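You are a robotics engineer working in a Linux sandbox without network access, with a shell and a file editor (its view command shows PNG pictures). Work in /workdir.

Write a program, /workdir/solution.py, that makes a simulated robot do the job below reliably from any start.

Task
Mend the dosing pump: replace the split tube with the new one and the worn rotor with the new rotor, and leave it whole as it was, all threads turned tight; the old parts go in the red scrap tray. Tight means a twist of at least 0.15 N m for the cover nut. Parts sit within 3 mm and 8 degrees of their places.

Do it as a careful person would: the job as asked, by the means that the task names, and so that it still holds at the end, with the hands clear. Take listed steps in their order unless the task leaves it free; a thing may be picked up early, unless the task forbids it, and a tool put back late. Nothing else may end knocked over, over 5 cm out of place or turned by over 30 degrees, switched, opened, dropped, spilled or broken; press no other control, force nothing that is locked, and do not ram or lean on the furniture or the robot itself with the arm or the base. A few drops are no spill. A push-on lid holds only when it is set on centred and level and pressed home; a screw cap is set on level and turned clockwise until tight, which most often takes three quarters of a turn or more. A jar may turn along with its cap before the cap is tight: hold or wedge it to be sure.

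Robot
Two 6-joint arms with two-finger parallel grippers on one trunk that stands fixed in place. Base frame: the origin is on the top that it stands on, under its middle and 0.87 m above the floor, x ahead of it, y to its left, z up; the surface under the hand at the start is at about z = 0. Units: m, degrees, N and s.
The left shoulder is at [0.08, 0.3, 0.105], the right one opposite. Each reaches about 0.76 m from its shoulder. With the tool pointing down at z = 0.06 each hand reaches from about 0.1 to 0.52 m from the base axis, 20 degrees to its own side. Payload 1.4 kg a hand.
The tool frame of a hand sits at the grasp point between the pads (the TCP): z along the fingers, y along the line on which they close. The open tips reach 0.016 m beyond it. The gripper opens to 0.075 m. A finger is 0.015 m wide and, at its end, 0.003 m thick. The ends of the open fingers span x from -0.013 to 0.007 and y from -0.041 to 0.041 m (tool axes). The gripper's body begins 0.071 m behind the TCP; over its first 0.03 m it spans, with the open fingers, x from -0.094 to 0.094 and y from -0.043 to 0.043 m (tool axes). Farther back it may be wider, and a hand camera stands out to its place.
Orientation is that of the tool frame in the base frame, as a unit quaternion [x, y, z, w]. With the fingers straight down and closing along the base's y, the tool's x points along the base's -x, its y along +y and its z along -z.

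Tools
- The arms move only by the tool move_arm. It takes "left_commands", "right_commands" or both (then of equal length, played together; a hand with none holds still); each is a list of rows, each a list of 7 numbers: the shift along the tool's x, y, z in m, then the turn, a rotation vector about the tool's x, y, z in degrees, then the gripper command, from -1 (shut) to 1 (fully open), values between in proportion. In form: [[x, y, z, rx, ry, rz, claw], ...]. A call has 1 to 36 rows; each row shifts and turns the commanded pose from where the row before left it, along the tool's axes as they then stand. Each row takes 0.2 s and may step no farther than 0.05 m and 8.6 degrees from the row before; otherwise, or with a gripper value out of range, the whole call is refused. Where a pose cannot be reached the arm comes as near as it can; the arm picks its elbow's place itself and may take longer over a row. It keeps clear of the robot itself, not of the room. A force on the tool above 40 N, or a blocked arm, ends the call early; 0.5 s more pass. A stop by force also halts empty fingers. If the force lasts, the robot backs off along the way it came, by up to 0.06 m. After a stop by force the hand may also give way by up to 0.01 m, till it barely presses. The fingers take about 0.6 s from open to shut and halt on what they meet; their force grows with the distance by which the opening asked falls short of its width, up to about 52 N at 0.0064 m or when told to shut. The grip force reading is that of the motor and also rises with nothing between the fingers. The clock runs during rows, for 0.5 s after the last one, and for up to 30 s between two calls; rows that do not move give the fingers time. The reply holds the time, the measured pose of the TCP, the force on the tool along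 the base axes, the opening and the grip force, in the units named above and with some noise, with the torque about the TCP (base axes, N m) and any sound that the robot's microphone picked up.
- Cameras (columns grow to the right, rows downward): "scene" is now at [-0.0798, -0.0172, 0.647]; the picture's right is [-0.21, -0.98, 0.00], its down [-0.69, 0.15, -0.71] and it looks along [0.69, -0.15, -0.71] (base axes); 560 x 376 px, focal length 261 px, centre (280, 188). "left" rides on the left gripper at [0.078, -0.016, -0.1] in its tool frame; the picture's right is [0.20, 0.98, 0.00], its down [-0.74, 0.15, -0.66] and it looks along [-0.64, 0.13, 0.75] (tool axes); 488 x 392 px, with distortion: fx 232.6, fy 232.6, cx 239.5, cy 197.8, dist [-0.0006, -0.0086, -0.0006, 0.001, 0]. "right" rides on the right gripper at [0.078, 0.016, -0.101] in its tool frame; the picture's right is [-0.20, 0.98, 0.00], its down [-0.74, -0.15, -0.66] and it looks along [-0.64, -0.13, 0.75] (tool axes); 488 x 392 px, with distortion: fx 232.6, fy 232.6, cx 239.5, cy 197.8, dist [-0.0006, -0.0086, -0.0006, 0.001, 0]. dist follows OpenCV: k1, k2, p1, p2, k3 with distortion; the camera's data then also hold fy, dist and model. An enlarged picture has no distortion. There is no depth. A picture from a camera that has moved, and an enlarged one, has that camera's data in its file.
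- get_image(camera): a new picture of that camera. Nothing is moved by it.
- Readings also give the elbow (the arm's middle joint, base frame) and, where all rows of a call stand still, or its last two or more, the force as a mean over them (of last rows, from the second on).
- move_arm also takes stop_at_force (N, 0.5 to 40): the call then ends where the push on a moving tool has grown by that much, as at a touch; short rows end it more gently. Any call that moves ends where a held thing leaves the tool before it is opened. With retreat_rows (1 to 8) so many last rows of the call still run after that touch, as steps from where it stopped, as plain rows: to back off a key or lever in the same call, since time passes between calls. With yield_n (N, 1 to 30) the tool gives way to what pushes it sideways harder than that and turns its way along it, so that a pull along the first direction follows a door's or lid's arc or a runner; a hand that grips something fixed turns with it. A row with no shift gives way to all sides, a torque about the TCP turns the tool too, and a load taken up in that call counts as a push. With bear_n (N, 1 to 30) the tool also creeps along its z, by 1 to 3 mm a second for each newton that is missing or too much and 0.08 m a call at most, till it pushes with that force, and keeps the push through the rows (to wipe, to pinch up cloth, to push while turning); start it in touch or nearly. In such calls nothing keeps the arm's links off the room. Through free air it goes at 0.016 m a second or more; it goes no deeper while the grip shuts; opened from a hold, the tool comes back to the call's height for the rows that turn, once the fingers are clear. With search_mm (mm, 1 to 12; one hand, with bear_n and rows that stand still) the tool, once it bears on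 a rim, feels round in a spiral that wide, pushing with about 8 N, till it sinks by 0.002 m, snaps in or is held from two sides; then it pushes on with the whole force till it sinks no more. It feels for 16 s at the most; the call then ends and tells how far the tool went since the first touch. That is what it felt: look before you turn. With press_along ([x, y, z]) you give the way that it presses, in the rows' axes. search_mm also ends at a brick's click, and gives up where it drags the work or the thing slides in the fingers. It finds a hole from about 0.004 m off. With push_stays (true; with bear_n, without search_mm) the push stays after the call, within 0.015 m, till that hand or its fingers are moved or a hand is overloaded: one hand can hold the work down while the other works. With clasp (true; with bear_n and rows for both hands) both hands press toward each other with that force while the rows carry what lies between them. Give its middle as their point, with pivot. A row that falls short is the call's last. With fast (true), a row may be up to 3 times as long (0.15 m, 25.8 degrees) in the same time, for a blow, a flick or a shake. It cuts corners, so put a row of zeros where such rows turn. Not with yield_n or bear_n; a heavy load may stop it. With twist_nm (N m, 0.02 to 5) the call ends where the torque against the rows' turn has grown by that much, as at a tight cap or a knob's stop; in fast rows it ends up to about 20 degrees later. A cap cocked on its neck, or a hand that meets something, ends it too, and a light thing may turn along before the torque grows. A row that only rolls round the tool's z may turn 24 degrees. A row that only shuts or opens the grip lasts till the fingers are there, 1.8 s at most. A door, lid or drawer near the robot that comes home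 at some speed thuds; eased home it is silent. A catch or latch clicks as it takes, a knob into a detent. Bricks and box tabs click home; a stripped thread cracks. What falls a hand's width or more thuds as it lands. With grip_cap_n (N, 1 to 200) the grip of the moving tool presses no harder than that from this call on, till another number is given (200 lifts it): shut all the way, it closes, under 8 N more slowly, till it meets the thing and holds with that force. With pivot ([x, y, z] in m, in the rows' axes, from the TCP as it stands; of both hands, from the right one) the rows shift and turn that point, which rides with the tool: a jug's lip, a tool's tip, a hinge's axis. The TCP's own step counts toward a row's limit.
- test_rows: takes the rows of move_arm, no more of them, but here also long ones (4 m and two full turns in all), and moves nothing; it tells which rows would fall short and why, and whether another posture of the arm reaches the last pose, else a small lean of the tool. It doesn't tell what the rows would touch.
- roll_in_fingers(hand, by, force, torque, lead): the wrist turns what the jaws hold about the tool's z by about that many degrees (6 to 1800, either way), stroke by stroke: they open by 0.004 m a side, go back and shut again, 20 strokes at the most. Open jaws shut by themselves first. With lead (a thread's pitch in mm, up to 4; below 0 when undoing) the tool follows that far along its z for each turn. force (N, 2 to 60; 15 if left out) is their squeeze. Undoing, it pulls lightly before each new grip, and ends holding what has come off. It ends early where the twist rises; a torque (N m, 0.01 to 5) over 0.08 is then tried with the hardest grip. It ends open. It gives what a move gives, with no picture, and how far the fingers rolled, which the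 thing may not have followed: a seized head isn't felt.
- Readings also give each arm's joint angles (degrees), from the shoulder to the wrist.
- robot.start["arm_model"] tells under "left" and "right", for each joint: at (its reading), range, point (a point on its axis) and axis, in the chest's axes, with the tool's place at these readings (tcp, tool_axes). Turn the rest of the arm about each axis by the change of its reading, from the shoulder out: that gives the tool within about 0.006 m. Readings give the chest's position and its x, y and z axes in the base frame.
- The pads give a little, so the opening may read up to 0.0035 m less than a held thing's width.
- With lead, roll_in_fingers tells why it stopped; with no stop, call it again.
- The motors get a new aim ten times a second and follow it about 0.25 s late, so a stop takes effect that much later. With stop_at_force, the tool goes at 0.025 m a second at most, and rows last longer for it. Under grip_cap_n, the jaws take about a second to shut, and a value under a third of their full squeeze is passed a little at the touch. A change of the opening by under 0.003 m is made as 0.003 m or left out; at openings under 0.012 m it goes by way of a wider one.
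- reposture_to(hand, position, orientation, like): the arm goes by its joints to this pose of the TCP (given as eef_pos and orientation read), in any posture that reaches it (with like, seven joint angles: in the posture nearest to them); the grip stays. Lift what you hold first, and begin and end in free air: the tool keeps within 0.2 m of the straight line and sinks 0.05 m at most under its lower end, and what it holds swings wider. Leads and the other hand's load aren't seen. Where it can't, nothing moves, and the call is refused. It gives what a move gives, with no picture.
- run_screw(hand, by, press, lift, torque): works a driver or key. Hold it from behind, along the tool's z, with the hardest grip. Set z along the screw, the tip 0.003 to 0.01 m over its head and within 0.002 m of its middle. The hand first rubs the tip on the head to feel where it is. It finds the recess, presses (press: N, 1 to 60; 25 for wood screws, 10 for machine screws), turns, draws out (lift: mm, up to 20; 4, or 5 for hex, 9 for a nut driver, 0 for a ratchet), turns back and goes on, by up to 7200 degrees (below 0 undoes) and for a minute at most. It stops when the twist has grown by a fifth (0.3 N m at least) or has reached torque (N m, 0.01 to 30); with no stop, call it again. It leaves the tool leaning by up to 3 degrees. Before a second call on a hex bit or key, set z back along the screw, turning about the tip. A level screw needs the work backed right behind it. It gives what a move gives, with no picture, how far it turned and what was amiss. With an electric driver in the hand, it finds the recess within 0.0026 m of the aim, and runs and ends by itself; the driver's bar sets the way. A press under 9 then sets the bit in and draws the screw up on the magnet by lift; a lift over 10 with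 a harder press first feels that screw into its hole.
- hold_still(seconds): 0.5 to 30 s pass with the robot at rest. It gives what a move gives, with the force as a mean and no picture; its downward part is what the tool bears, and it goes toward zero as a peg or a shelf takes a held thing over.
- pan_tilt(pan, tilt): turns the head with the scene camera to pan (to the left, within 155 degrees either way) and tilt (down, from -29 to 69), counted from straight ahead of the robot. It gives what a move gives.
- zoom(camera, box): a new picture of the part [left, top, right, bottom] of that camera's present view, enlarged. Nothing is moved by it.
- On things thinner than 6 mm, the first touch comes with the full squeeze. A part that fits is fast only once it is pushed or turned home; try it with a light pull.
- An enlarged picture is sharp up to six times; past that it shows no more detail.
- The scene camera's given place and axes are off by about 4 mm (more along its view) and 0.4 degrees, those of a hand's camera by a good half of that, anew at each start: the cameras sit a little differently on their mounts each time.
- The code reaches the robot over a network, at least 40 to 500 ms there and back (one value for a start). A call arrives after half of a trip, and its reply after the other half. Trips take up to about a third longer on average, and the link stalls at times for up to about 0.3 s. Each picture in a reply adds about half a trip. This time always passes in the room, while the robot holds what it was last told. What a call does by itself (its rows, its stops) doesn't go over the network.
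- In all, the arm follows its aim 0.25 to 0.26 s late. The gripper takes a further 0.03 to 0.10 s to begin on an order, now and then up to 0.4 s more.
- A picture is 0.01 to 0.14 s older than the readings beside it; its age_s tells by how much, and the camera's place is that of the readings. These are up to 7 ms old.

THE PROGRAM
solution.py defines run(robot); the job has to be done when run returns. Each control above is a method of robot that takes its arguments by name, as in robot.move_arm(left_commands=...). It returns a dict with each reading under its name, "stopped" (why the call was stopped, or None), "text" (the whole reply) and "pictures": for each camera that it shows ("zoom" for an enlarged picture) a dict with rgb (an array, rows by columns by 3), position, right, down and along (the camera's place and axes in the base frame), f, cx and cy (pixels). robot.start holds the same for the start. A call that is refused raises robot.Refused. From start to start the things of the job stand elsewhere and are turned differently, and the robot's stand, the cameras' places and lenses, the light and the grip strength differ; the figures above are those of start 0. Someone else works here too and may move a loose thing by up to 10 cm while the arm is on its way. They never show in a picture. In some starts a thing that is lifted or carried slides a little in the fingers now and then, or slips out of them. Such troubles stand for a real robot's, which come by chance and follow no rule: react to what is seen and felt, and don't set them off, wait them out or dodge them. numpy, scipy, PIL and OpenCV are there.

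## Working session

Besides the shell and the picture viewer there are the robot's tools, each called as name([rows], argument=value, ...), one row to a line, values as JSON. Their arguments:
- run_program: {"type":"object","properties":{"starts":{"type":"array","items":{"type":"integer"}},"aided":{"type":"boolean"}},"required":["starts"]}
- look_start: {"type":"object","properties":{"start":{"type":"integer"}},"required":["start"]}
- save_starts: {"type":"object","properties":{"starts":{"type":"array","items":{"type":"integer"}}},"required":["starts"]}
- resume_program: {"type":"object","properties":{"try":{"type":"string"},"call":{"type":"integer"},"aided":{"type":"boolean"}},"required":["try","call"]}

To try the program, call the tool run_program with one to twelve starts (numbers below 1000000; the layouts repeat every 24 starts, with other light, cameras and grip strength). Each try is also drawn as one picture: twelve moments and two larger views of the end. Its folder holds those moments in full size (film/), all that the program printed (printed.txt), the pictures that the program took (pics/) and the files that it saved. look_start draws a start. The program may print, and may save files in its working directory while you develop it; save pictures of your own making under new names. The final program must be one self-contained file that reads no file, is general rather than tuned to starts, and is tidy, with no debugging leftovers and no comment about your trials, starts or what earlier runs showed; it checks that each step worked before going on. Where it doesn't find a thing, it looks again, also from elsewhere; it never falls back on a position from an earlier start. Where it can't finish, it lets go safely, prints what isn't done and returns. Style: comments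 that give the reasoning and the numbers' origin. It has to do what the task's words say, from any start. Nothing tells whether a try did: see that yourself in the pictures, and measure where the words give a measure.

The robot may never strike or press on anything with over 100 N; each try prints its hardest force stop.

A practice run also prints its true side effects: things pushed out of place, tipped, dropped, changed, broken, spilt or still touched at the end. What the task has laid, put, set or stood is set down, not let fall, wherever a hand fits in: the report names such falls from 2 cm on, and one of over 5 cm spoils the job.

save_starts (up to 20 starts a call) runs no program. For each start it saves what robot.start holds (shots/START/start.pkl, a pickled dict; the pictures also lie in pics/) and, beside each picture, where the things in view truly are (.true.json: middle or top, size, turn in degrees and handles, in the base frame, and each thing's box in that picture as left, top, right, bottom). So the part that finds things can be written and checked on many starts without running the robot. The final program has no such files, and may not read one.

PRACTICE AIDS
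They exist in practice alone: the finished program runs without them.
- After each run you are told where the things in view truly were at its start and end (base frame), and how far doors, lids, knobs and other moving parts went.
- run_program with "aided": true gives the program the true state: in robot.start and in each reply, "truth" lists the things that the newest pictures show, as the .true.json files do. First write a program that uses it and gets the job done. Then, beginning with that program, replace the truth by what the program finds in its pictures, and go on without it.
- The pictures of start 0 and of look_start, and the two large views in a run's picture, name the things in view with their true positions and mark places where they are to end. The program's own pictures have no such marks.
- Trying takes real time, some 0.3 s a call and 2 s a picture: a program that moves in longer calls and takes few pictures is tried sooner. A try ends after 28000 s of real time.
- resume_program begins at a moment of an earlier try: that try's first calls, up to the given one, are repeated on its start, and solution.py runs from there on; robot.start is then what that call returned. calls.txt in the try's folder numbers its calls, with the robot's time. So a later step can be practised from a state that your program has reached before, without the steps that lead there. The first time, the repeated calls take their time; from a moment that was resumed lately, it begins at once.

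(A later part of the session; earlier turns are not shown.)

```bash
cd /workdir && cat src/e_arm.py src/f_things.py
```

```text
# ----------------------------------------------------------------------------------------------
# One arm with its hand and camera.
# ----------------------------------------------------------------------------------------------

class Trouble(Exception):
    """A step that did not work and can't be put right."""


JOINTS = [0, 1, 3, 4, 5, 6]  # the readings list seven joints, of which the third is not there
DOWN = pose(np.diag([-1.0, 1.0, -1.0]))
OPEN = 0.075


def hand_at(position, facing, lean=0.0):
    """Fingers down, the camera looking toward a heading, the tips leaning that way by lean."""
    return shift(*position) @ turn('z', facing) @ turn('y', -lean) @ DOWN


class Arm(Eye):
    def __init__(self, robot, side):
        super().__init__(robot, side)
        start = robot.start
        model = start['arm_model'][side]
        self.rest = np.array(model['at'])[JOINTS]
        self.limits = np.array(model['range'])[JOINTS]
        self.pivots, self.axes = np.array(model['point'])[JOINTS], unit(np.array(model['axis'])[JOINTS])
        self.chest = pose(np.array(start['chest axes']).T, start['chest position'])
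        self.tool = pose(Rotation.from_matrix(np.array(model['tool_axes']).T).as_matrix(), model['tcp'])
        self.foot = moved(self.chest, self.pivots[0])
        self.note(start)
        self.mount = inverse(self.reading) @ self.wide.camera
        self.offset, self.skew = np.zeros(3), np.eye(3)
        self.jaw, self.aim = OPEN, self.reading
        self.load, self.hold = None, None  # the thing in the fingers, and its pose in the tool frame

    def note(self, reply):
        side = self.name
        self.reply = reply
        self.reading = pose(Rotation.from_quat(reply[side + '_orientation']).as_matrix(), reply[side + '_eef_pos'])
        self.angles = np.array(reply[side + '_joint angles'])[JOINTS]
        self.width = reply[side + '_width']
        self.force = np.array(reply[side + '_ft_force'])
        return reply

    # The motors' reading and the hand's true pose differ by an offset and a skew that change slowly
    # with the posture. Each look at something whose place is known renews them.
    @property
    def hand(self):
        return self.as_true(self.reading)

    def as_true(self, reading):
        return pose(self.skew @ reading[:3, :3], reading[:3, 3] + self.offset)

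    def as_read(self, hand):
        return pose(self.skew.T @ hand[:3, :3], hand[:3, 3] - self.offset)

    def is_at(self, hand):
        self.offset = hand[:3, 3] - self.reading[:3, 3]
        self.skew = rigid(hand)[:3, :3] @ self.reading[:3, :3].T

    def bearing(self, position):
        return heading(np.asarray(position)[:2] - self.foot[:2])

    def forward(self, angles):
        """The tool's pose at these joint angles, and its rate of change per radian of each."""
        frame, axes, pivots = self.chest, [], []
        turns = Rotation.from_rotvec(self.axes * np.radians(angles - self.rest)[:, None]).as_matrix()
        for axis, pivot, rotation in zip(self.axes, self.pivots, turns):
            axes.append(frame[:3, :3] @ axis)
            pivots.append(moved(frame, pivot))
            frame = frame @ pose(rotation, pivot - rotation @ pivot)
        frame = frame @ self.tool
        return frame, np.vstack([np.cross(axes, frame[:3, 3] - np.array(pivots)).T, np.transpose(axes)])

    def solve(self, hand):
        """Joint angles for a true pose, and the degrees left to the nearest joint's end."""
        goal = self.as_read(hand)
        angles = self.rest.copy()
        swing = self.bearing(goal[:3, 3])
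        angles[0] += np.sign(self.axes[0, 2]) * (swing - self.bearing(moved(self.chest, self.tool[:3, 3])))
        angles[5] = np.sign(self.axes[5, 2]) * wrap(heading(goal[:3, 1]) - 90 - swing)
        for _ in range(25):
            frame, rates = self.forward(angles)
            miss = np.r_[goal[:3, 3] - frame[:3, 3], Rotation.from_matrix(goal[:3, :3] @ frame[:3, :3].T).as_rotvec()]
            if np.abs(miss).max() < 2e-5:
                angles[5] = wrap(angles[5])
                return angles, float(np.minimum(angles - self.limits[:, 0], self.limits[:, 1] - angles).min())
            step = np.degrees(np.linalg.solve(rates.T @ rates + 1e-6 * np.eye(6), rates.T @ miss))
            angles += step * min(1.0, 25 / np.abs(step).max())
        return angles, -90.0

    def play(self, steps, **options):
        """Run one row for each step: a pose (as read) to aim at, or a number to set the jaw to."""
        rows = []
        for there in steps:
            if np.ndim(there) == 0:
                self.jaw, there = there, self.aim
            step = inverse(self.aim) @ there
            spin = np.degrees(Rotation.from_matrix(step[:3, :3]).as_rotvec())
            rows.append([round(float(v), 6) for v in (*step[:3, 3], *spin, 2 * self.jaw / OPEN - 1)])
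            self.aim = there
        for first in range(0, len(rows), 36):
            reply = self.note(self.robot.move_arm(**{self.name + '_commands': rows[first:first + 36]}, **options))
            if reply['stopped'] or 'out of reach' in reply['text']:
                self.aim = self.reading
                break
        return reply

    def straight(self, hand, step=0.015):
        """Steps that lead straight from the present aim to a true pose."""
        here, goal = self.aim, self.as_read(hand)
        distance, angle = apart(here, goal)
        count = int(max(distance / step, angle / 6)) + 1
        spin = Rotation.from_matrix(goal[:3, :3] @ here[:3, :3].T).as_rotvec()
        return [pose(Rotation.from_rotvec(spin * k).as_matrix() @ here[:3, :3],
                     here[:3, 3] + (goal[:3, 3] - here[:3, 3]) * k) for k in np.arange(1, count + 1) / count]

    def line(self, hand, step=0.015, **options):
        return self.play(self.straight(hand, step), **options)

    def settle(self, hand, within=0.7 * MM):
        """Sag and friction leave the tool off its aim, so add what is missing. False if it is blocked."""
        for _ in range(4):
            distance, angle = apart(self.hand, hand)
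            if distance < within and angle < 0.5:
                break
            self.aim = self.reading
            self.line(hand)
            if apart(self.hand, hand)[0] > max(0.006, 0.6 * distance):
                return False
        self.aim = self.as_read(hand)
        return True

    def lag(self):
        """How far the tool stays above its aim: beyond 4 mm or so it rests on something."""
        return self.reading[2, 3] - self.aim[2, 3]

    def spare(self, *hands):
        return min(self.solve(hand)[1] for hand in hands)

    def aloft(self, hand, height):
        """The pose above this one, tipped outward no more than the wrist needs, that clears a height."""
        points = corners(fingers(OPEN, '')[1:])
        if self.load:
            points = np.vstack([points, moved(self.hold, corners(self.load.solids))])
        about = shift(*hand[:3, 3]) @ turn('z', self.bearing(hand[:3, 3]))
        for tip in range(0, 50, 4):
            tipped = about @ turn('y', -tip) @ inverse(about) @ hand
            tipped = shift(z=max(0.0, height - moved(tipped, points)[:, 2].min())) @ tipped
            if self.spare(tipped) > 2:
                return tipped
        raise Trouble('a place is out of the %s arm\'s reach' % self.name)

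    def travel(self, hand, height):
        """Rise, go over by the joints, which keeps each within its range, and come down on a true pose."""
        first, last = (self.solve(self.aloft(end, height))[0] for end in (self.hand, hand))
        stops = [self.angles]
        for share in np.linspace(0, 1, 5):
            over = self.forward(first + (last - first) * share)[0]
            stops.append(self.solve(self.aloft(self.as_true(over), height))[0])
        stops.append(self.solve(hand)[0])
        path = [self.forward(a + (b - a) * k)[0] for a, b in zip(stops, stops[1:]) for k in np.linspace(0, 1, 60)]
        effort = np.cumsum([0] + [max(d / 0.03, a / 7) for d, a in map(apart, path, path[1:])])
        marks = np.linspace(0, effort[-1], int(effort[-1]) + 2)[1:]
        self.aim = path[0]
        stopped = self.play([path[min(len(path) - 1, i)] for i in np.searchsorted(effort, marks)])['stopped']
        return not stopped and self.settle(hand, 0.002)

    def grip(self, width):
        self.play([width])
        return self.width

    def camera(self):
        return self.hand @ self.mount

    def photo(self, points, margin):
        picture = super().photo(points, margin)
        picture.blind = [(fingers(self.width, 'hidden'), inverse(self.mount))]
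        return picture

    def calibrate(self):
        """The camera sits a few millimetres off its given place; the fingertips show by how much."""
        tips = fingers(self.width, 'black')
        picture = super().photo(moved(self.hand, corners(tips[1::2])), 0.01)
        place, share = fit(picture, tips, self.hand, reach=0.007, spread=(0.01, 0.01, 0.01, 4, 4, 4))
        trace('calibrate', picture, tips, place, [], share, ((inverse(self.hand) @ place)[:3, 3] / MM).round(1))
        if share > 0.6:
            self.mount = inverse(place) @ self.camera()
        return share > 0.6


# ----------------------------------------------------------------------------------------------
# The things of the job, and how they are found on the bench.
# ----------------------------------------------------------------------------------------------

class Thing:
    """What is known of a thing: its looks, how to hold it, where it belongs and where it is.

    paint and bulk: the colour that gives it away, and the most that a patch of it measures across.
    period: the turn after which it looks the same. pinch: where the fingers take it (mm).
    holds: each heading that the hand may face, with the thing's width between the fingers (mm).
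    gates: heights above its seat at which it is lined up before it enters a narrower gap (mm).
    """

    def __init__(self, name, solids, paint, bulk, period=360, pinch=None, holds=(), seat=DECK, gates=()):
        self.name, self.solids, self.paint, self.bulk, self.period = name, solids, paint, bulk, period
        self.pinch, self.holds, self.seat, self.gates = pinch, holds, seat, np.array(gates) * MM
        self.points = corners(solids)
        self.middle = (self.points.min(0) + self.points.max(0)) / 2
        self.hull = Solid('', self.points / MM)
        self.place = None

    def body(self):
        return moved(self.place, self.points)


# The stretch of bench that the arms reach, seen from above in cells of 2.5 mm.
CELL = 0.0025
BENCH = np.stack(np.meshgrid(np.arange(0.08, 0.62, CELL), np.arange(-0.48, 0.48, CELL), indexing='ij'), -1)
OVERVIEW = [(x, y, 0) for x, y in product(BENCH[[0, -1], 0, 0], BENCH[0, [0, -1], 1])]


def from_above(picture, height):
    """The colour of each cell of the bench, true for what is at that height, and whether it is in view."""
    seen = moved(inverse(picture.camera), np.dstack([BENCH, np.full(BENCH.shape[:2], height)]))
    flat = picture.pixels(seen)
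    return picture.colours(flat), np.all((flat > 0) & (flat < picture.size), axis=2) & (seen[..., 2] > 0)


def bare_bench(picture):
    """Cells between the arms' feet that are even in colour, and not the dark board that carries the robot."""
    rgb, shown = from_above(picture, 0)
    logs = np.log(cv2.medianBlur(rgb.astype(np.uint8), 5).astype(np.float32) + 8)
    even = cv2.morphologyEx(logs, cv2.MORPH_GRADIENT, np.ones((3, 3), np.uint8)).max(2) < 0.15
    even &= shown & (np.abs(BENCH[..., 1]) < 0.36)
    light = logs.max(2)
    return np.uint8(even & (light > np.median(light[even & (BENCH[..., 0] > 0.25)]) - 0.4))


def likely_places(picture, thing, solids):
    """For the few spots where a patch of its colour has the thing's shape: the poses that would explain it."""
    height = thing.middle[2]
    rgb, shown = from_above(picture, height)
    tone, like = shade(thing.paint, cv2.GaussianBlur(rgb, (0, 0), 0.6))
    side = int(thing.bulk / CELL) | 1
    patch = like * shown * ramp(tone - cv2.morphologyEx(tone, cv2.MORPH_OPEN, np.ones((side, side), np.uint8)), 0.1, 0.3)
    half = int(np.linalg.norm(thing.points - thing.middle, axis=1).max() / CELL) + 6
    middle = np.array([*BENCH.mean((0, 1)), height])
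    cells = middle + CELL * np.array(list(product(range(-half, half + 1), range(-half, half + 1), [0])))
    rays = unit(moved(inverse(picture.camera), cells))
    poses = [turn('z', yaw) @ shift(*-thing.middle[:2], 0.002) for yaw in range(0, thing.period, 10)]
    overlap = []
    for place in poses:
        paints = first_hit([(solids, inverse(picture.camera) @ shift(*middle[:2]) @ place)], rays)[0]
        paints = paints.reshape(2 * half + 1, -1)
        shape = np.float32(paints == thing.paint)
        near = cv2.dilate(np.float32(paints != ''), np.ones((9, 9)))
        both, found = (cv2.filter2D(np.float32(patch), -1, mask, borderType=cv2.BORDER_CONSTANT) for mask in (shape, near))
        overlap.append(both / (shape.sum() + found - both + 1))
    overlap = np.array(overlap)
    for _ in range(4):
        spot = BENCH[np.unravel_index(overlap.argmax(), overlap.shape)[1:]]
        close = np.linalg.norm(BENCH - spot, axis=2) < 0.6 * half * CELL
        scores, spots = overlap[:, close].max(1), BENCH[close][overlap[:, close].argmax(1)]
        if scores.max() < 0.1:
            return
        yield [shift(*spots[k]) @ poses[k] for k in np.argsort(-scores) if scores[k] > 0.75 * scores.max()]
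        overlap[:, close] = 0


def search(eye, thing, solids):
    """Look over the whole bench for a thing, then closely at each likely spot: its pose and share."""
    overview = eye.photo(OVERVIEW, 0.03)
    best = (None, 0.0)
    for guesses in likely_places(overview, thing, solids):
        close = eye.photo(moved(guesses[0], thing.points), 0.03)
        for guess in guesses:
            best = max(best, fit(close, solids, guess, reach=0.015, spread=(0.2, 0.2, 10, 15, 15, 1)), key=lambda one: one[1])
            if best[1] > 0.75:
                break
        trace('search', close, solids, guesses[0] if best[0] is None else best[0], [], thing.name, len(guesses), best[1], '' if best[0] is None else (moved(best[0], thing.middle).round(3).tolist(), round(heading(best[0][:3, 0]))), truth(thing.name))
        if best[1] > 0.6:
            break
    return best
```

```bash
cd /workdir && cat src/g_job.py
```

```text
# ----------------------------------------------------------------------------------------------
# The job.
# ----------------------------------------------------------------------------------------------

class Missed(Exception):
    """A step went wrong in a way that a fresh look at that thing, if one is named, and a new try can mend."""

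    def __init__(self, thing=None):
        super().__init__()
        self.thing = thing


PINCH = 0.008  # the pads hold a thing this far beyond the TCP
STUD_TOP = 0.102
LEANS = (0, 6, 12, 18, 24, 30, -8, -16)
# Points on the gripper's body and on its camera, in the tool frame.
BULK = np.array([*product((-45, 0, 45), range(-90, 91, 30), (-68,)), *product((60, 96), (-35, 0, 35), (-80, -125))]) * MM


def grasp_of(thing, facing, lean):
    """The hand's pose in the thing's frame."""
    return hand_at(np.array(thing.pinch) * MM, facing, lean) @ shift(z=-PINCH)


class Job:
    def __init__(self, robot):
        self.robot = robot
        self.head = Eye(robot, 'scene')
        self.right, self.left = self.arms = Arm(robot, 'right'), Arm(robot, 'left')
        by_tab = dict(pinch=(0, -51.5, 27), holds=((0, 11), (180, 11), (90, 26), (270, 26)), gates=(62, 16))
        by_hub = dict(period=180, pinch=(0, 0, 17), holds=((0, 20), (180, 20)), gates=(61, 25))
        self.pump = Thing('dosing pump', PUMP, 'blue', 0.25)
        self.tray = Thing('scrap tray', TRAY, 'red', 0.3, period=180)
        self.new_tube = Thing('new tube', NEW_TUBE, 'pale', 0.04, **by_tab)
        self.old_tube = Thing('split tube', OLD_TUBE, 'orange', 0.04, **by_tab)
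        self.new_rotor = Thing('new rotor', NEW_ROTOR, 'orange', 0.07, **by_hub)
        self.old_rotor = Thing('worn rotor', OLD_ROTOR, 'black', 0.07, **by_hub)
        self.cover = Thing('pump cover', COVER, 'blue', 0.06, pinch=(0, 0, 41.5), gates=(62, 33, 16),
                           holds=[(90 + turned, 38) for turned in sorted(range(-160, 181, 20), key=abs)])
        self.nut = Thing('cover nut', NUT, 'black', 0.05, period=10, pinch=(0, 0, 11), seat=NUT_SEAT, gates=(15,),
                         holds=[(facing, 29) for facing in range(0, 360, 20)])
        self.things = (self.pump, self.tray, self.new_tube, self.old_tube, self.new_rotor, self.old_rotor, self.cover,
                       self.nut)
        self.fitted = {thing: thing.seat for thing in (self.old_tube, self.old_rotor, self.cover, self.nut)}
        self.ready = set()

    # Looking ----------------------------------------------------------------------------------

    def assembly(self):
        return PUMP + [solid for thing, seat in self.fitted.items() for solid in placed(thing.solids, seat)]

    def where(self, thing):
        return self.pump.place @ self.fitted[thing] if thing in self.fitted else thing.place

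    def loose(self, *but):
        """The things that lie on the bench, as far as they have been found."""
        return [thing for thing in self.things if thing.place is not None and thing not in self.fitted
                and thing not in (*but, self.right.load, self.left.load)]

    def park(self, arm):
        """Beside the bench, out of the head's view and of the other arm's way."""
        facing = 40 * np.sign(arm.foot[1])
        rest = hand_at(arm.foot * (1, 1, 0) + moved(turn('z', facing), (0.26, 0, 0.16)), facing, 12)
        if apart(arm.hand, rest)[0] > 0.03:
            arm.travel(rest, 0.12)

    def find(self, thing):
        for arm in self.arms:
            self.park(arm)
        place, share = search(self.head, thing, self.assembly() if thing is self.pump else thing.solids)
        if share < 0.5:
            raise Trouble('the %s is not to be found' % thing.name)
        thing.place = place

    def sight_pump(self, arm, reach):
        """Learn from the pump where the hand truly is."""
        solids = self.assembly()
        picture = arm.photo(moved(self.pump.place, corners(solids)), reach)
        others = [(arm.load.solids, arm.hand @ arm.hold)] if arm.load else []
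        for reach in (reach, 0.03):
            place, share = fit(picture, solids, self.pump.place, others, reach)
            if share > 0.6:
                break
        trace('pump', picture, solids, place, others, share, six(inverse(self.pump.place) @ place))
        if share < 0.5:
            raise Missed(self.pump)
        arm.is_at(self.pump.place @ inverse(place) @ arm.hand)

    def sight(self, arm, thing, reach):
        """Renew where a thing is for this hand."""
        if thing in self.fitted:
            return self.sight_pump(arm, reach)
        picture = arm.photo(thing.body(), reach)
        others = [(arm.load.solids, arm.hand @ arm.hold)] if arm.load else []
        place, share = fit(picture, thing.solids, thing.place, others, reach, spread=(0.7, 0.7, 8, 15, 15, 4))
        trace('sight', picture, thing.solids, place, others, thing.name, share, six(inverse(thing.place) @ place))
        if share < 0.5:
            raise Missed(thing)
        thing.place = place

    def sight_load(self, arm):
        """Renew how the thing sits in the fingers."""
        thing, guess = arm.load, arm.hand @ arm.hold
        picture = arm.photo(moved(guess, thing.points), 0.008)
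        others = [(self.assembly(), self.pump.place)]
        for reach in (0.004, 0.015):
            place, share = fit(picture, thing.solids, guess, others, reach, spread=(1, 1, 1, 2, 2, 2))
            if share > 0.6:
                break
        trace('load', picture, thing.solids, place, others, thing.name, share, six(inverse(guess) @ place))
        if share > 0.45:
            arm.hold = inverse(arm.hand) @ place

    def get_ready(self, arm):
        """Clear the way for an arm; the first time, it also checks its camera and its readings."""
        self.park(self.left if arm is self.right else self.right)
        if arm in self.ready:
            return
        axis = self.pump.place[:3, 3]
        for aside in (0, 35, -35):
            arm.travel(arm.aloft(hand_at(axis, arm.bearing(axis) + aside), 0.14), 0.135)
            if arm.calibrate():
                break
        self.sight_pump(arm, 0.03)
        self.ready.add(arm)

    def free_spots(self, thing, near):
        """Places on the bare bench with room for a thing, the best first."""
        for arm in self.arms:
            self.park(arm)
        bare = bare_bench(self.head.photo(OVERVIEW, 0.03))
        for other in self.loose(thing):
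            cells = (other.body()[:, 1::-1] - BENCH[0, 0, ::-1]) / CELL
            cv2.fillConvexPoly(bare, cv2.convexHull(cells.astype(np.int32)), 0)
        free = cv2.distanceTransform(np.pad(bare, 1), cv2.DIST_L2, 5)[1:-1, 1:-1] * CELL
        way = np.linalg.norm(BENCH - near[:2], axis=2)
        spots = []
        for turned in range(-150, 181, 30):
            lying = turn('z', heading(self.where(thing)[:3, 0]) + turned) @ shift(*-thing.middle[:2])
            shape = np.zeros((61, 61), np.uint8)
            cv2.fillConvexPoly(shape, cv2.convexHull(np.int32(moved(lying, thing.points)[:, 1::-1] / CELL + 30.5)), 1)
            room = cv2.erode(free, shape)
            # 3 cm all round is plenty, and wider stretches are better kept for what comes later.
            cost = np.maximum(6 * (0.03 - room), 0.7 * (room - 0.03)) + abs(turned) / 3000 + way / 3
            cost[room < 0.008] = np.inf
            for _ in range(12):
                if np.isfinite(cost.min()):
                    spot = BENCH[np.unravel_index(cost.argmin(), cost.shape)]
                    spots.append((cost.min(), shift(*spot) @ lying))
                    cost[np.linalg.norm(BENCH - spot, axis=2) < 0.04] = np.inf
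        return [spot for _, spot in sorted(spots, key=lambda one: one[0])]

    def scrap_spots(self, thing):
        """Places on the scrap tray's floor (150 x 208 mm, 4 mm up), those with most room round them first."""
        others = [moved(inverse(self.tray.place), other.body())[:, :2] for other in self.loose(thing, self.tray, self.pump)]
        spots = []
        for x, y, yaw in product((-0.03, 0, 0.03), np.arange(-0.075, 0.076, 0.015), range(0, 360, 30)):
            spot = shift(x, y, 0.004) @ turn('z', yaw) @ shift(*-thing.middle[:2])
            rim = cv2.convexHull(moved(spot, thing.points)[:, :2].astype(np.float32))
            room = ((0.075, 0.104) - np.abs(rim[:, 0])).min()
            for point in np.vstack([*others, (1, 1)])[::15]:
                room = min(room, -cv2.pointPolygonTest(rim, tuple(map(float, point)), True))
            # The rotor goes first, and to one end, which leaves room for the tube.
            if room > 0.006 and (thing is self.old_tube or abs(y) > 0.055):
                spots.append((room, self.tray.place @ spot))
        return [spot for _, spot in sorted(spots, key=lambda one: -one[0])]

    # Planning ---------------------------------------------------------------------------------

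    def headroom(self, thing, place):
        """How far a thing has to go straight up from a place: off the stud, or over the tray's rim."""
        if np.linalg.norm((place - self.pump.place)[:2, 3]) < 0.02:
            return max(STUD_TOP + 0.006 - place[2, 3], 0.01)
        return 0.045

    def serves(self, arm, thing, place, grasp):
        """Whether an arm can take or leave a thing there with that grasp, and touch nothing else."""
        hand = place @ grasp
        if arm.spare(hand, shift(z=self.headroom(thing, place)) @ hand) < 4:
            return False
        points = moved(hand, BULK)
        return points[:, 2].min() > 0.02 and all(
            other.hull.gap(moved(inverse(self.where(other)), points)).min() > 0.004
            for other in (*self.loose(thing), *self.fitted) if other is not thing)

    def grasps(self, thing, place, leans=LEANS):
        """Each arm, grasp and width that serve at a place: the nearer arm first, then the least lean."""
        arms = sorted(self.arms, key=lambda arm: np.linalg.norm(place[:3, 3] - arm.foot))
        ways = [(arm, grasp_of(thing, facing, lean), width * MM)
                for arm, lean, (facing, width) in product(arms, leans, thing.holds)]
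        return [way for way in ways if self.serves(way[0], thing, place, way[1])]

    def plan(self, thing, ways, goals):
        """The first of these ways that serves at a goal too, and that goal; None if there is none."""
        for first in range(0, len(goals), 12):
            for way, goal in product(ways, goals[first:first + 12]):
                if self.serves(way[0], thing, goal, way[1]):
                    return *way, goal
        return None

    # Taking and leaving -----------------------------------------------------------------------

    def reach_round(self, arm, thing, grasp, width):
        """Bring the open fingers round a thing, looking again on the way down."""
        start = self.where(thing)
        over = shift(z=max(self.headroom(thing, start), 0.03)) @ start @ grasp
        arm.grip(min(OPEN, width + 0.02))
        if not arm.travel(over, 0.12):
            raise Missed(thing)
        self.sight(arm, thing, 0.025)
        if apart(start, self.where(thing))[0] > 0.03:
            raise Missed()
        for height in (thing.points[:, 2].max() - thing.pinch[2] * MM + 0.012, 0):
            if not arm.settle(shift(z=height) @ self.where(thing) @ grasp):
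                raise Missed(thing)
            self.sight(arm, thing, 0.004)
        arm.settle(self.where(thing) @ grasp)

    def take(self, arm, thing, width):
        if abs(arm.grip(0) - width) > 0.004:
            raise Missed(thing)
        thing.place = self.where(thing)
        self.fitted.pop(thing, None)
        arm.load, arm.hold, arm.bite = thing, inverse(arm.hand) @ thing.place, arm.width
        arm.hold[1, 3] -= moved(arm.hold, np.array(thing.pinch) * MM)[1]  # the fingers centre what they close on

    def lift(self, arm):
        thing = arm.load
        arm.line(shift(z=self.headroom(thing, thing.place)) @ arm.as_true(arm.aim), step=0.006)
        say('lifted', thing.name, arm.lag(), arm.width, truth(thing.name))
        self.check_load(arm)

    def check_load(self, arm):
        if arm.width < arm.bite - 0.004:
            thing, arm.load = arm.load, None
            say('LOST', thing.name, truth(thing.name))
            raise Missed(thing)

    def let_go(self, arm):
        thing, arm.load = arm.load, None
        thing.place = arm.hand @ arm.hold
        arm.grip(min(OPEN, arm.bite + 0.016))
        arm.line(shift(z=max(self.headroom(thing, thing.place), 0.03)) @ arm.hand, step=0.01)

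    def carry(self, arm, hand):
        arrived = arm.travel(hand, 0.112)
        self.check_load(arm)
        if not arrived:
            raise Missed()

    def set_down(self, arm, goal, base=None):
        """Lower the load by feel; base is the thing that it goes into, which gets a last look."""
        thing = arm.load
        self.carry(arm, shift(z=0.045) @ goal @ inverse(arm.hold))
        self.sight_load(arm)
        if base:
            within = inverse(base.place) @ goal
            self.sight(arm, base, 0.025)
            goal = base.place @ within
        arm.settle(shift(z=0.012) @ goal @ inverse(arm.hold), 0.0015)
        for depth in np.arange(0, 0.025, 0.006):
            arm.line(shift(z=-depth) @ goal @ inverse(arm.hold), step=0.004)
            say('down', depth, arm.lag(), arm.force)
            if arm.lag() > 0.005:
                break
        self.check_load(arm)
        arm.line(shift(z=arm.lag() - 0.002) @ arm.as_true(arm.aim))
        self.let_go(arm)
        self.sight(arm, thing, 0.008)
        say('set', thing.name, six(inverse(goal) @ thing.place), truth(thing.name))

    # Fitting parts ----------------------------------------------------------------------------

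    def over_seat(self, arm, seat, height):
        return self.pump.place @ shift(z=height) @ seat @ inverse(arm.hold)

    def off_seat(self, arm, seat):
        return inverse(self.pump.place @ seat) @ arm.hand @ arm.hold

    def line_up(self, arm, seat, height):
        for reach in (0.012, 0.004, 0.004, 0.004):
            self.check_load(arm)
            self.sight_pump(arm, reach)
            self.sight_load(arm)
            distance, angle = apart(self.off_seat(arm, seat), shift(z=height))
            say('line up', height, six(self.off_seat(arm, seat)))
            arm.settle(self.over_seat(arm, seat, height), 0.5 * MM)
            if distance < 0.0015 and angle < 1:
                break

    def sink(self, arm, seat, height, beyond=0.0):
        """Go down to a height above the seat, feeling round if the part catches. True if it got there."""
        for width in (0.003, 0.005, None):
            arm.line(self.over_seat(arm, seat, height - beyond), step=0.004)
            self.check_load(arm)
            level = self.off_seat(arm, seat)[2, 3]
            say('sink', height, six(self.off_seat(arm, seat)), arm.lag(), arm.force)
            if level < height + 0.0035:
                return True
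            if width:
                arm.line(self.over_seat(arm, seat, level - 0.005))
                arm.play([arm.as_read(self.over_seat(arm, shift(*width * k * np.array([np.cos(19 * k), np.sin(19 * k)]))
                                                     @ turn('z', 600 * width * k * np.sin(31 * k)) @ seat, level - 0.005))
                          for k in np.linspace(0, 1, 34)])
        return False

    def insert(self, arm, goal):
        thing, seat = arm.load, inverse(self.pump.place) @ goal
        self.carry(arm, self.over_seat(arm, seat, thing.gates[0] + 0.003))
        for _ in range(3):
            for gate, below in zip(thing.gates, [*thing.gates[1:], 0.0]):
                self.line_up(arm, seat, gate)
                if not self.sink(arm, seat, below, 0.0 if below else 0.006):
                    break
            else:
                self.sight_pump(arm, 0.004)
                self.sight_load(arm)
                say('pressed', six(self.off_seat(arm, seat)))
                distance, angle = apart(self.off_seat(arm, seat), np.eye(4))
                if distance < 0.0025 and angle < 4:
                    arm.line(shift(z=arm.lag() - 0.002) @ arm.as_true(arm.aim))
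                    self.let_go(arm)
                    self.fitted[thing] = seat
                    self.sight_pump(arm, 0.004)
                    say('fitted', thing.name, truth(thing.name), truth('dosing pump'))
                    return
            arm.line(self.over_seat(arm, seat, thing.gates[0]), step=0.006)
        raise Trouble('the %s does not go in' % thing.name)

    # The nut ----------------------------------------------------------------------------------

    def on_nut(self, facing, lean, height):
        return self.pump.place @ NUT_SEAT @ shift(z=height) @ grasp_of(self.nut, facing, lean)

    def stroke(self, arm):
        """The lean, and the headings in anticlockwise order, of the longest turn that the wrist allows.

        The nut stands up to 7 mm above its seat while it turns, and is tried by a pull at the last heading.
        """
        ahead = arm.bearing(self.pump.place[:3, 3]) - heading(self.pump.place[:3, 0])
        options = []
        for lean in range(0, 26, 4):
            back, on = (list(takewhile(lambda facing: arm.spare(self.on_nut(facing, lean, height)) > 2,
                                       ahead + side * np.arange(4, 113, 8))) for side, height in ((-1, 0.008), (1, 0.017)))
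            options.append((lean, back[::-1] + on))
        return max(options, key=lambda option: len(option[1]) - option[0] / 5)

    def arc(self, arm, facings, lean, height, every=1):
        return [arm.as_read(self.on_nut(facing, lean, height)) for facing in [*facings[:-1:every], facings[-1]]]

    def pull(self, arm, last):
        """Steps that lift the aim by 10 mm, which the soft arm turns into about 7 N on a nut that holds."""
        return [last, shift(z=0.005) @ last, shift(z=0.01) @ last]

    def unscrew(self, arm):
        lean, facings = self.stroke(arm)
        say('stroke', lean, len(facings))
        self.reach_round(arm, self.nut, grasp_of(self.nut, facings[len(facings) // 2], lean), 0.029)
        arm.play(self.arc(arm, facings[len(facings) // 2::-1], lean, 0.0))
        height = 0.0
        for count in range(30):
            if count % 3 == 0:
                self.sight_pump(arm, 0.004)
            arm.settle(self.on_nut(facings[0], lean, height), 0.0012)
            level = arm.reading[2, 3]
            height += (facings[-1] - facings[0]) / 360 * MM
            steps = self.arc(arm, facings, lean, height, 2)
            arm.play([0.0, *steps, *self.pull(arm, steps[-1])], fast=True)
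            say('pull', arm.reading[2, 3] - level, arm.width, truth('cover nut'), truth('dosing pump'))
            if abs(arm.width - 0.029) > 0.004:
                raise Missed(self.pump)
            if arm.reading[2, 3] - level > 0.006:
                self.nut.place = self.where(self.nut)
                self.fitted.pop(self.nut)
                arm.load, arm.hold, arm.bite = self.nut, inverse(grasp_of(self.nut, facings[-1], lean)), arm.width
                return
            self.fitted[self.nut] = NUT_SEAT @ shift(z=height)
            arm.play([steps[-1], 0.044, *self.arc(arm, facings[::-1], lean, height, 3)], fast=True)
        raise Trouble('the nut does not come off')

    def screw_on(self, arm, goal):
        lean, facings = self.stroke(arm)
        seats = [NUT_SEAT @ turn('z', facing - heading(inverse(arm.hold)[:3, 1]) + 90) for facing in facings[::-1]]
        for _ in range(4):
            self.carry(arm, self.over_seat(arm, seats[0], 0.016))
            self.line_up(arm, seats[0], 0.015)
            self.sink(arm, seats[0], 0.006, 0.005)
            self.sight_pump(arm, 0.004)
            self.sight_load(arm)
            say('on stud', six(self.off_seat(arm, seats[0])), truth('cover nut'))
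            arm.play([arm.as_read(self.over_seat(arm, seat, 0.001)) for seat in seats], twist_nm=0.3)
            say('turned', six(self.off_seat(arm, seats[-1])), arm.reply[arm.name + '_wrist_torque'], truth('cover nut'))
            level = arm.reading[2, 3]
            arm.play(self.pull(arm, shift(z=arm.lag()) @ arm.aim))
            say('pull', arm.reading[2, 3] - level, arm.width, truth('cover nut'), truth('dosing pump'))
            if arm.reading[2, 3] - level < 0.004:
                break
        else:
            raise Trouble('the nut does not catch its thread')
        arm.load, height = None, 0.006
        arm.line(self.on_nut(facings[0], lean, height))
        for count in range(30):
            self.fitted[self.nut] = NUT_SEAT @ shift(z=height)
            arm.play([0.044, *self.arc(arm, facings, lean, height, 3)], fast=True)
            if count % 3 == 0:
                self.sight_pump(arm, 0.004)
            arm.settle(self.on_nut(facings[-1], lean, height), 0.0012)
            arm.grip(0)
            height = max(0.0, height - (facings[-1] - facings[0]) / 360 * MM)
            reply = arm.play(self.arc(arm, facings[::-1], lean, height - 0.001), twist_nm=0.3)
            say('tighten', count, reply[arm.name + '_wrist_torque'], arm.width, truth('cover nut'), truth('dosing pump'))
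            if reply['stopped']:
                break
        arm.grip(0.044)
        arm.line(shift(z=0.025) @ arm.hand)
        self.sight_pump(arm, 0.004)

    # The steps --------------------------------------------------------------------------------

    def move(self, thing, goals, finish, leans=LEANS):
        for _ in range(8):
            try:
                if thing.place is None and thing not in self.fitted:
                    self.find(thing)
                aims = goals()
                ways = self.grasps(thing, self.where(thing), leans)
                plan, leave = self.plan(thing, ways, aims), finish
                if plan is None:
                    # The wrist can't turn that far or the arm can't reach: set it down between and take it anew.
                    onward = self.grasps(thing, aims[0], leans)
                    stops = [stop for stop in self.free_spots(thing, moved(self.where(thing), thing.middle))
                             if self.plan(thing, onward, [stop])]
                    plan, leave = self.plan(thing, ways, stops), self.set_down
                if plan is None:
                    raise Trouble('the %s is out of reach' % thing.name)
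                arm, grasp, width, goal = plan
                say('plan', thing.name, arm.name, round(heading(grasp[:3, 1]) - 90), round(180 - tilt(grasp)), six(goal), leave is finish)
                self.get_ready(arm)
                self.reach_round(arm, thing, grasp, width)
                self.take(arm, thing, width)
                self.lift(arm)
                leave(arm, goal)
                if leave is finish:
                    return
            except Missed as missed:
                say('MISSED', missed.thing and missed.thing.name, sys.exc_info()[2].tb_next.tb_lineno)
                if any(arm.load for arm in self.arms):
                    raise Trouble('missed with a load')
                if missed.thing:
                    self.find(self.pump if missed.thing in self.fitted else missed.thing)
        raise Trouble('the %s could not be moved' % thing.name)

    def survey(self):
        toward = np.array([*BENCH.mean((0, 1)), 0]) - self.head.camera()[:3, 3]
        self.robot.pan_tilt(pan=heading(toward), tilt=heading((np.hypot(*toward[:2]), -toward[2])))
        self.head.wide = Picture(self.robot.get_image(camera='scene')['pictures']['scene'])
        for thing in (self.pump, self.tray, self.new_tube, self.new_rotor):
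            self.find(thing)

    def aside(self):
        """The handiest place for what comes off the pump: 18 cm from it toward the right arm's side."""
        return self.pump.place[:3, 3] + (0, -0.18, 0)

    def take_nut_off(self):
        arm, spots = self.right, self.free_spots(self.nut, self.aside())
        self.get_ready(arm)
        self.unscrew(arm)
        self.set_down(arm, next(spot for spot in spots if self.serves(arm, self.nut, spot, inverse(arm.hold))))

    def put_aside(self, thing):
        self.move(thing, lambda: self.free_spots(thing, self.aside()), self.set_down)

    def scrap(self, thing):
        self.move(thing, lambda: self.scrap_spots(thing), lambda arm, goal: self.set_down(arm, goal, self.tray))

    def seats(self, thing):
        return [self.pump.place @ thing.seat @ turn('z', yaw) for yaw in range(0, 360, thing.period)]

    def put_in(self, thing):
        self.move(thing, lambda: self.seats(thing), self.insert)

    def put_nut_on(self):
        self.move(self.nut, lambda: self.seats(self.nut), self.screw_on, [self.stroke(self.right)[0]])

    def steps(self):
        return [('look over the bench', self.survey),
                ('take the nut off', self.take_nut_off),
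                ('take the cover off', lambda: self.put_aside(self.cover)),
                ('scrap the worn rotor', lambda: self.scrap(self.old_rotor)),
                ('scrap the split tube', lambda: self.scrap(self.old_tube)),
                ('fit the new tube', lambda: self.put_in(self.new_tube)),
                ('fit the new rotor', lambda: self.put_in(self.new_rotor)),
                ('put the cover on', lambda: self.put_in(self.cover)),
                ('put the nut on and tighten it', self.put_nut_on)]
```

```bash
cd /workdir && cat exp/dev.py exp/main.py tools/o.sh
```

```text
import sys, pickle as _pk, time as _tm
np.set_printoptions(precision=2, suppress=True, linewidth=200)
_OUT=open('out.txt','w'); _TR=[]; _ROBOT=[None]
_T0=_tm.time()
def say(*a): print('[%d|%d]'%(_ROBOT[0].last.get('time',0),_tm.time()-_T0),*[round(float(x),4) if isinstance(x,(float,np.floating)) else x for x in a],file=_OUT,flush=True)
def six(T): return np.r_[T[:3,3]*1000,np.degrees(Rotation.from_matrix(T[:3,:3]).as_rotvec())].round(1)
_SOL={}
def trace(name,p,solids,place,others,*info):
    n=len(_TR); say('#%d'%n,name,*[round(float(i),2) if isinstance(i,(float,np.floating)) else i for i in info])
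    pack=lambda L:[([_SOL.setdefault(id(s),(s,(s.paint,s.points.astype(np.float32))))[1] for s in S],T) for S,T in L]
    _TR.append(dict(name=name,pics=[dict(jpg=cv2.imencode('.jpg',p.rgb.astype(np.uint8),[1,95,cv2.IMWRITE_JPEG_SAMPLING_FACTOR,cv2.IMWRITE_JPEG_SAMPLING_FACTOR_444])[1],f=p.f,cx=p.centre[0],cy=p.centre[1],position=p.camera[:3,3],right=p.camera[:3,0],down=p.camera[:3,1],along=p.camera[:3,2])],things=pack([(solids,inverse(p.camera)@place)]),others=pack(p.seen(others))))
def truth(name):
    t=_ROBOT[0].truth.get(name)
    return (t['centre'],t['yaw'],t['tilt']) if t else ''
class Log:
    def __init__(s,robot):
        s.robot=robot; s.start=robot.start; s.Refused=robot.Refused; s.items=[('start',{},s.strip(robot.start))]; s.last=robot.start; s.truth={}; s.see(robot.start)
    def see(s,r):
        for t in r.get('truth',[]): s.truth[t['name']]=t
    def strip(s,r):
        r=dict(r)
        if 'pictures' in r: r['pictures']={k:{a:b for a,b in v.items() if a!='rgb'} for k,v in r['pictures'].items()}
        return r
    def __getattr__(s,n):
        f=getattr(s.robot,n)
        def g(**kw):
            r=f(**kw); s.items.append((n,kw,s.strip(r))); s.see(r)
            if 'left_eef_pos' in r: s.last=r
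            extra=[l for l in r['text'].split('\n') if not l.startswith(('time:','left_','right_','chest ','head pan','taken','stops so far')) and 'joints allow a turn' not in l and 'of its own' not in l]
            if extra or r['stopped']: say('   call',len(s.items)-1,n,'STOP' if r['stopped'] else '',' | '.join(extra))
            return r
        return g
def run(robot):
    R=Log(robot); _ROBOT[0]=R; t0=_tm.time()
    try: main(R)
    except Exception:
        import traceback; say('CRASH',' < '.join('%s:%d'%(f.name,f.lineno) for f in traceback.extract_tb(sys.exc_info()[2])[::-1]),repr(sys.exc_info()[1]))
    finally:
        say('real',round(_tm.time()-t0),'cpu',round(_tm.process_time())); _pk.dump(R.items,open('log.pkl','wb')); _pk.dump(_TR,open('trace.pkl','wb'))
def _state(J):
    d=dict(things={t.name:t.place for t in J.things},fitted={t.name:s for t,s in J.fitted.items()},ready=[a.name for a in J.ready],
           arms={a.name:{k:getattr(a,k) for k in('mount','offset','skew','jaw','aim','reading','angles','width')} for a in J.arms},head=J.head.wide.camera)
    st={k:v for k,v in J.robot.start.items() if k!='truth'}
    st['pictures']={k:{a:(b if a!='rgb' else b.shape) for a,b in v.items()} for k,v in st['pictures'].items()}
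    d['start']=st; d['truth']=J.robot.truth; d['calls']=len(J.robot.items)-1+(RESUME['calls'] if RESUME else 0)
    return d
def main(R):
    first=0
    if RESUME:
        st=dict(RESUME['start']); st['pictures']={k:{a:(b if a!='rgb' else np.zeros(b,np.uint8)) for a,b in v.items()} for k,v in st['pictures'].items()}
        R.start=st; R.truth.update(RESUME['truth'])
    J=Job(R)
    if RESUME:
        by={t.name:t for t in J.things}; first=RESUME['step']
        for n,p in RESUME['things'].items(): by[n].place=p
        J.fitted={by[n]:s for n,s in RESUME['fitted'].items()}; J.ready={a for a in J.arms if a.name in RESUME['ready']}
        for a in J.arms: a.__dict__.update(RESUME['arms'][a.name])
        J.head.wide.camera=RESUME['head']
    for k,(name,step) in enumerate(J.steps()):
        if k<first: continue
        d=_state(J); d['step']=k; _pk.dump(d,open('state%d.pkl'%k,'wb')); say('=== STEP',k,name,'after call',d['calls'])
        step()
    for a in J.arms: J.park(a)
    say('END',*[(n,truth(n)) for n in('dosing pump','new tube','new rotor','pump cover','cover nut')])
#!/bin/sh
# o.sh run start [grep pattern] [width]
grep -E "${3:-.}" /workdir/runs/$(printf %03d $1)_start$2/out.txt | grep -v "^  File\|^    \|^Traceback" | sed -E 's/ +/ /g; s/\[ /[/g; s/^\[([0-9]+)\|[0-9]+\]/\1/' | cut -c1-${4:-150}
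```

resume_program(try="013_start8", call=158, aided=true)

```text
start 8: the program ran to its end; ended at 604 s after 251 calls; force stops 0; side effects: none; picture: runs/014_start8/film.png
truly, at the start (base frame, m): dosing pump middle [0.279, -0.047, 0.051], turned -79.0 degrees; new tube middle [0.417, 0.203, 0.021], turned -135.0 degrees; new rotor middle [0.291, 0.249, 0.016], turned -109.0 degrees; pump cover middle [0.289, -0.045, 0.069], turned -79.0 degrees; cover nut middle [0.285, -0.046, 0.1], turned -79.0 degrees; split tube middle [0.269, -0.049, 0.063], turned -79.0 degrees; worn rotor middle [0.285, -0.046, 0.058], turned -79.0 degrees; red scrap tray top [0.432, -0.296, 0.004], turned -91.0 degrees; scrap tray middle [0.432, -0.296, 0.016], turned -91.0 degrees; spares tray middle [0.358, 0.22, 0.006], turned -91.0 degrees; pump leaflet middle [0.7, 0.027, 0.133], turned -96.0 degrees
truly, at the end (base frame, m): dosing pump middle [0.277, -0.047, 0.051], turned -80.0 degrees; new tube middle [0.268, -0.048, 0.063], turned -80.0 degrees; new rotor middle [0.284, -0.046, 0.058], turned 100.0 degrees; pump cover middle [0.288, -0.045, 0.069], turned -80.0 degrees; cover nut middle [0.283, -0.046, 0.1], turned -12.0 degrees; split tube middle [0.415, -0.296, 0.021], turned 178.0 degrees; worn rotor middle [0.49, -0.297, 0.016], turned 89.0 degrees; red scrap tray top [0.432, -0.296, 0.004], turned -91.0 degrees; scrap tray middle [0.432, -0.296, 0.016], turned -91.0 degrees; spares tray middle [0.358, 0.22, 0.006], turned -91.0 degrees
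```

```bash
cd /workdir && tools/o.sh 14 8 . 210 | tail -60; cat runs/014_start8/printed.txt; ls runs/014_start8
```

```text
380 #34 sight pump cover 0.87 [-0.7 -0.5 -0.1 0.3 0. 0.2]
387 lifted pump cover -0.0047 0.0368 ([0.457, -0.138, 0.064], -110.0, 1)
390 #35 pump 0.75 [1.2 -0.8 -3.8 -0.2 -0.3 -0.3]
390 #36 load pump cover 0.84 [0.1 -1.6 0.4 0.1 -0.3 0.1]
390 line up 0.062 [-0.8 -1. 69. 0.6 0. 0.2]
395 #37 pump 0.76 [-0.2 -0.5 -0. -0.1 0. 0. ]
395 #38 load pump cover 0.84 [-0. -0.2 0.2 -0.1 0.1 0.2]
395 line up 0.062 [-0.1 -0. 62.5 -0.1 0.3 0.1]
399 sink 0.033 [-0. 0.7 33. 0.1 0.1 0. ] 0.0 [-0.1 2. 0. ]
399 #39 pump 0.77 [0.1 -0.2 0.1 0.1 -0. 0.1]
399 #40 load pump cover 0.86 [-0. -0. 0. 0. 0.1 0.1]
399 line up 0.033 [-0.1 1. 32.9 0. 0.2 -0. ]
405 sink 0.016 [0.5 -0.2 16.6 -0.1 0.1 0.4] 0.0006 [0. 0.6 0.9]
405 #41 pump 0.82 [0.3 -0.1 0.3 0. -0.1 -0.2]
405 #42 load pump cover 0.86 [-0. -0. -0. -0.1 0.2 0.1]
405 line up 0.016 [0.3 -0.1 16.2 -0.2 0.4 0.7]
411 sink 0.0 [-0.1 0.1 12.2 0.9 0.5 -0.2] 0.0181 [-0.4 -0.2 10.9]
421 sink 0.0 [-0.6 0.4 12.4 1. 1. -0. ] 0.0183 [-0.9 0.2 9.9]
430 sink 0.0 [-0.1 -1. 0.3 0.1 0.3 -0.2] 0.0063 [-0.3 0.4 4.7]
430 #43 pump 0.79 [-0.8 -1.1 -0.1 0.1 -0.2 0.1]
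430 #44 load pump cover 0.85 [0. 0. -0. -0. -0.3 -0.1]
430 pressed [0.9 0.2 0.4 0. 0.2 -0.5]
436 #45 pump 0.86 [0.1 1.3 -0.4 0.3 0.4 0.1]
436 fitted pump cover ([0.288, -0.045, 0.069], -80.0, 0) ([0.277, -0.047, 0.051], -80.0, 0)
436 === STEP 8 put the nut on and tighten it after call 327
436 plan cover nut right 0 0 [288.7 -44. 90.6 0.2 0.1 -68.8] True
444 #46 sight cover nut 0.66 [-4.5 -8.6 -0.6 -0. -0. 0.1]
448 #47 sight cover nut 0.58 [0.8 0.7 0.5 -0.1 -0.1 -0.3]
450 #48 sight cover nut 0.6 [-0.2 0.4 0.8 -0.4 -0.3 -1.1]
455 lifted cover nut -0.0011 0.0281 ([0.265, -0.235, 0.053], 102.0, 0)
466 #49 pump 0.89 [-1.9 1.9 0.1 -0.4 0.6 0.1]
466 #50 load cover nut 0.7 [-0.7 0.1 -0.1 0. -0.5 -0. ]
466 line up 0.015 [0.4 2.2 14.9 0.1 0.3 -0. ]
471 #51 pump 0.88 [0.6 0.1 -0. -0. -0. -0.1]
471 #52 load cover nut 0.7 [0. 0. -0. 0. -0.4 -0.1]
471 line up 0.015 [0.5 -0.3 15.1 0.1 -0.3 0.1]
475 sink 0.006 [-0.5 0.4 7.2 -0.2 0.1 0.2] 0.0062 [0.7 2.1 2.9]
475 #53 pump 0.89 [0.2 -0.3 0. -0.1 -0. -0.1]
475 #54 load cover nut 0.58 [0.1 0. -0. -0.1 -0.3 -0. ]
475 on stud [-0.3 0.3 7.2 -0.4 -0.1 0.3] ([0.283, -0.045, 0.106], 9.0, 0)
483 turned [-4.1 -3.3 6.4 0.3 1. 1.1] [0.12, -0.27, 0.03] ([0.283, -0.045, 0.105], 155.0, 0)
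484 pull 0.0013 0.0279 ([0.284, -0.045, 0.106], 155.0, 1) ([0.277, -0.046, 0.052], -80.0, 1)
488 #55 pump 0.88 [-1.5 -0.7 0.1 0.1 0.1 0.4]
497 tighten 0 [0.0, -0.41, 0.04] 0.0279 ([0.283, -0.045, 0.105], -60.0, 0) ([0.277, -0.047, 0.051], -80.0, 0)
507 tighten 1 [0.24, -0.5, 0.0] 0.0279 ([0.283, -0.045, 0.104], 86.0, 0) ([0.277, -0.046, 0.051], -80.0, 0)
518 tighten 2 [0.18, -0.16, 0.07] 0.0279 ([0.283, -0.045, 0.104], -130.0, 0) ([0.277, -0.047, 0.051], -80.0, 0)
521 #56 pump 0.86 [0. 1. 0.6 0. 0.1 -0.2]
532 tighten 3 [0.19, -0.44, 0.03] 0.0279 ([0.283, -0.045, 0.103], 15.0, 0) ([0.277, -0.046, 0.051], -80.0, 0)
543 tighten 4 [0.37, -0.47, 0.09] 0.0279 ([0.283, -0.045, 0.102], 159.0, 0) ([0.277, -0.046, 0.051], -80.0, 0)
554 tighten 5 [0.35, -0.43, 0.06] 0.0279 ([0.283, -0.046, 0.102], -57.0, 0) ([0.277, -0.047, 0.051], -80.0, 0)
557 #57 pump 0.86 [-0.2 -0.9 -1. -0.1 -0.1 0.5]
566 tighten 6 [0.44, -0.42, 0.06] 0.0279 ([0.283, -0.046, 0.101], 87.0, 0) ([0.277, -0.047, 0.051], -80.0, 0)
577 tighten 7 [0.15, -0.6, 0.08] 0.0279 ([0.283, -0.046, 0.101], -129.0, 0) ([0.277, -0.047, 0.051], -80.0, 0)
588 tighten 8 [0.4, -0.58, 0.1] 0.0279 ([0.283, -0.045, 0.1], 16.0, 0) ([0.277, -0.047, 0.051], -80.0, 0)
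591 #58 pump 0.85 [0.5 0.6 0.3 0. 0.1 -0.3]
594 call 246 move_arm STOP stopped in row 6 (right hand): the torque grew by the amount asked; the commanded pose is now the measured one
594 tighten 9 [0.13, -0.49, -0.01] 0.028 ([0.283, -0.046, 0.1], -12.0, 0) ([0.277, -0.047, 0.051], -80.0, 0)
596 #59 pump 0.85 [1.6 0.9 0.7 -0. -0.2 -0. ]
604 END ('dosing pump', ([0.277, -0.047, 0.051], -80.0, 0)) ('new tube', ([0.268, -0.048, 0.063], -80.0, 0)) ('new rotor', ([0.284, -0.046, 0.058], 100.0, 0)) ('pump cover', ([0.288, -0.045, 0.069], -80.0, 0)) 
604 real 517 cpu 32
calls.txt
film
film.png
log.pkl
out.txt
pics
printed.txt
solution.py
state5.pkl
state6.pkl
state7.pkl
state8.pkl
trace.pkl
```

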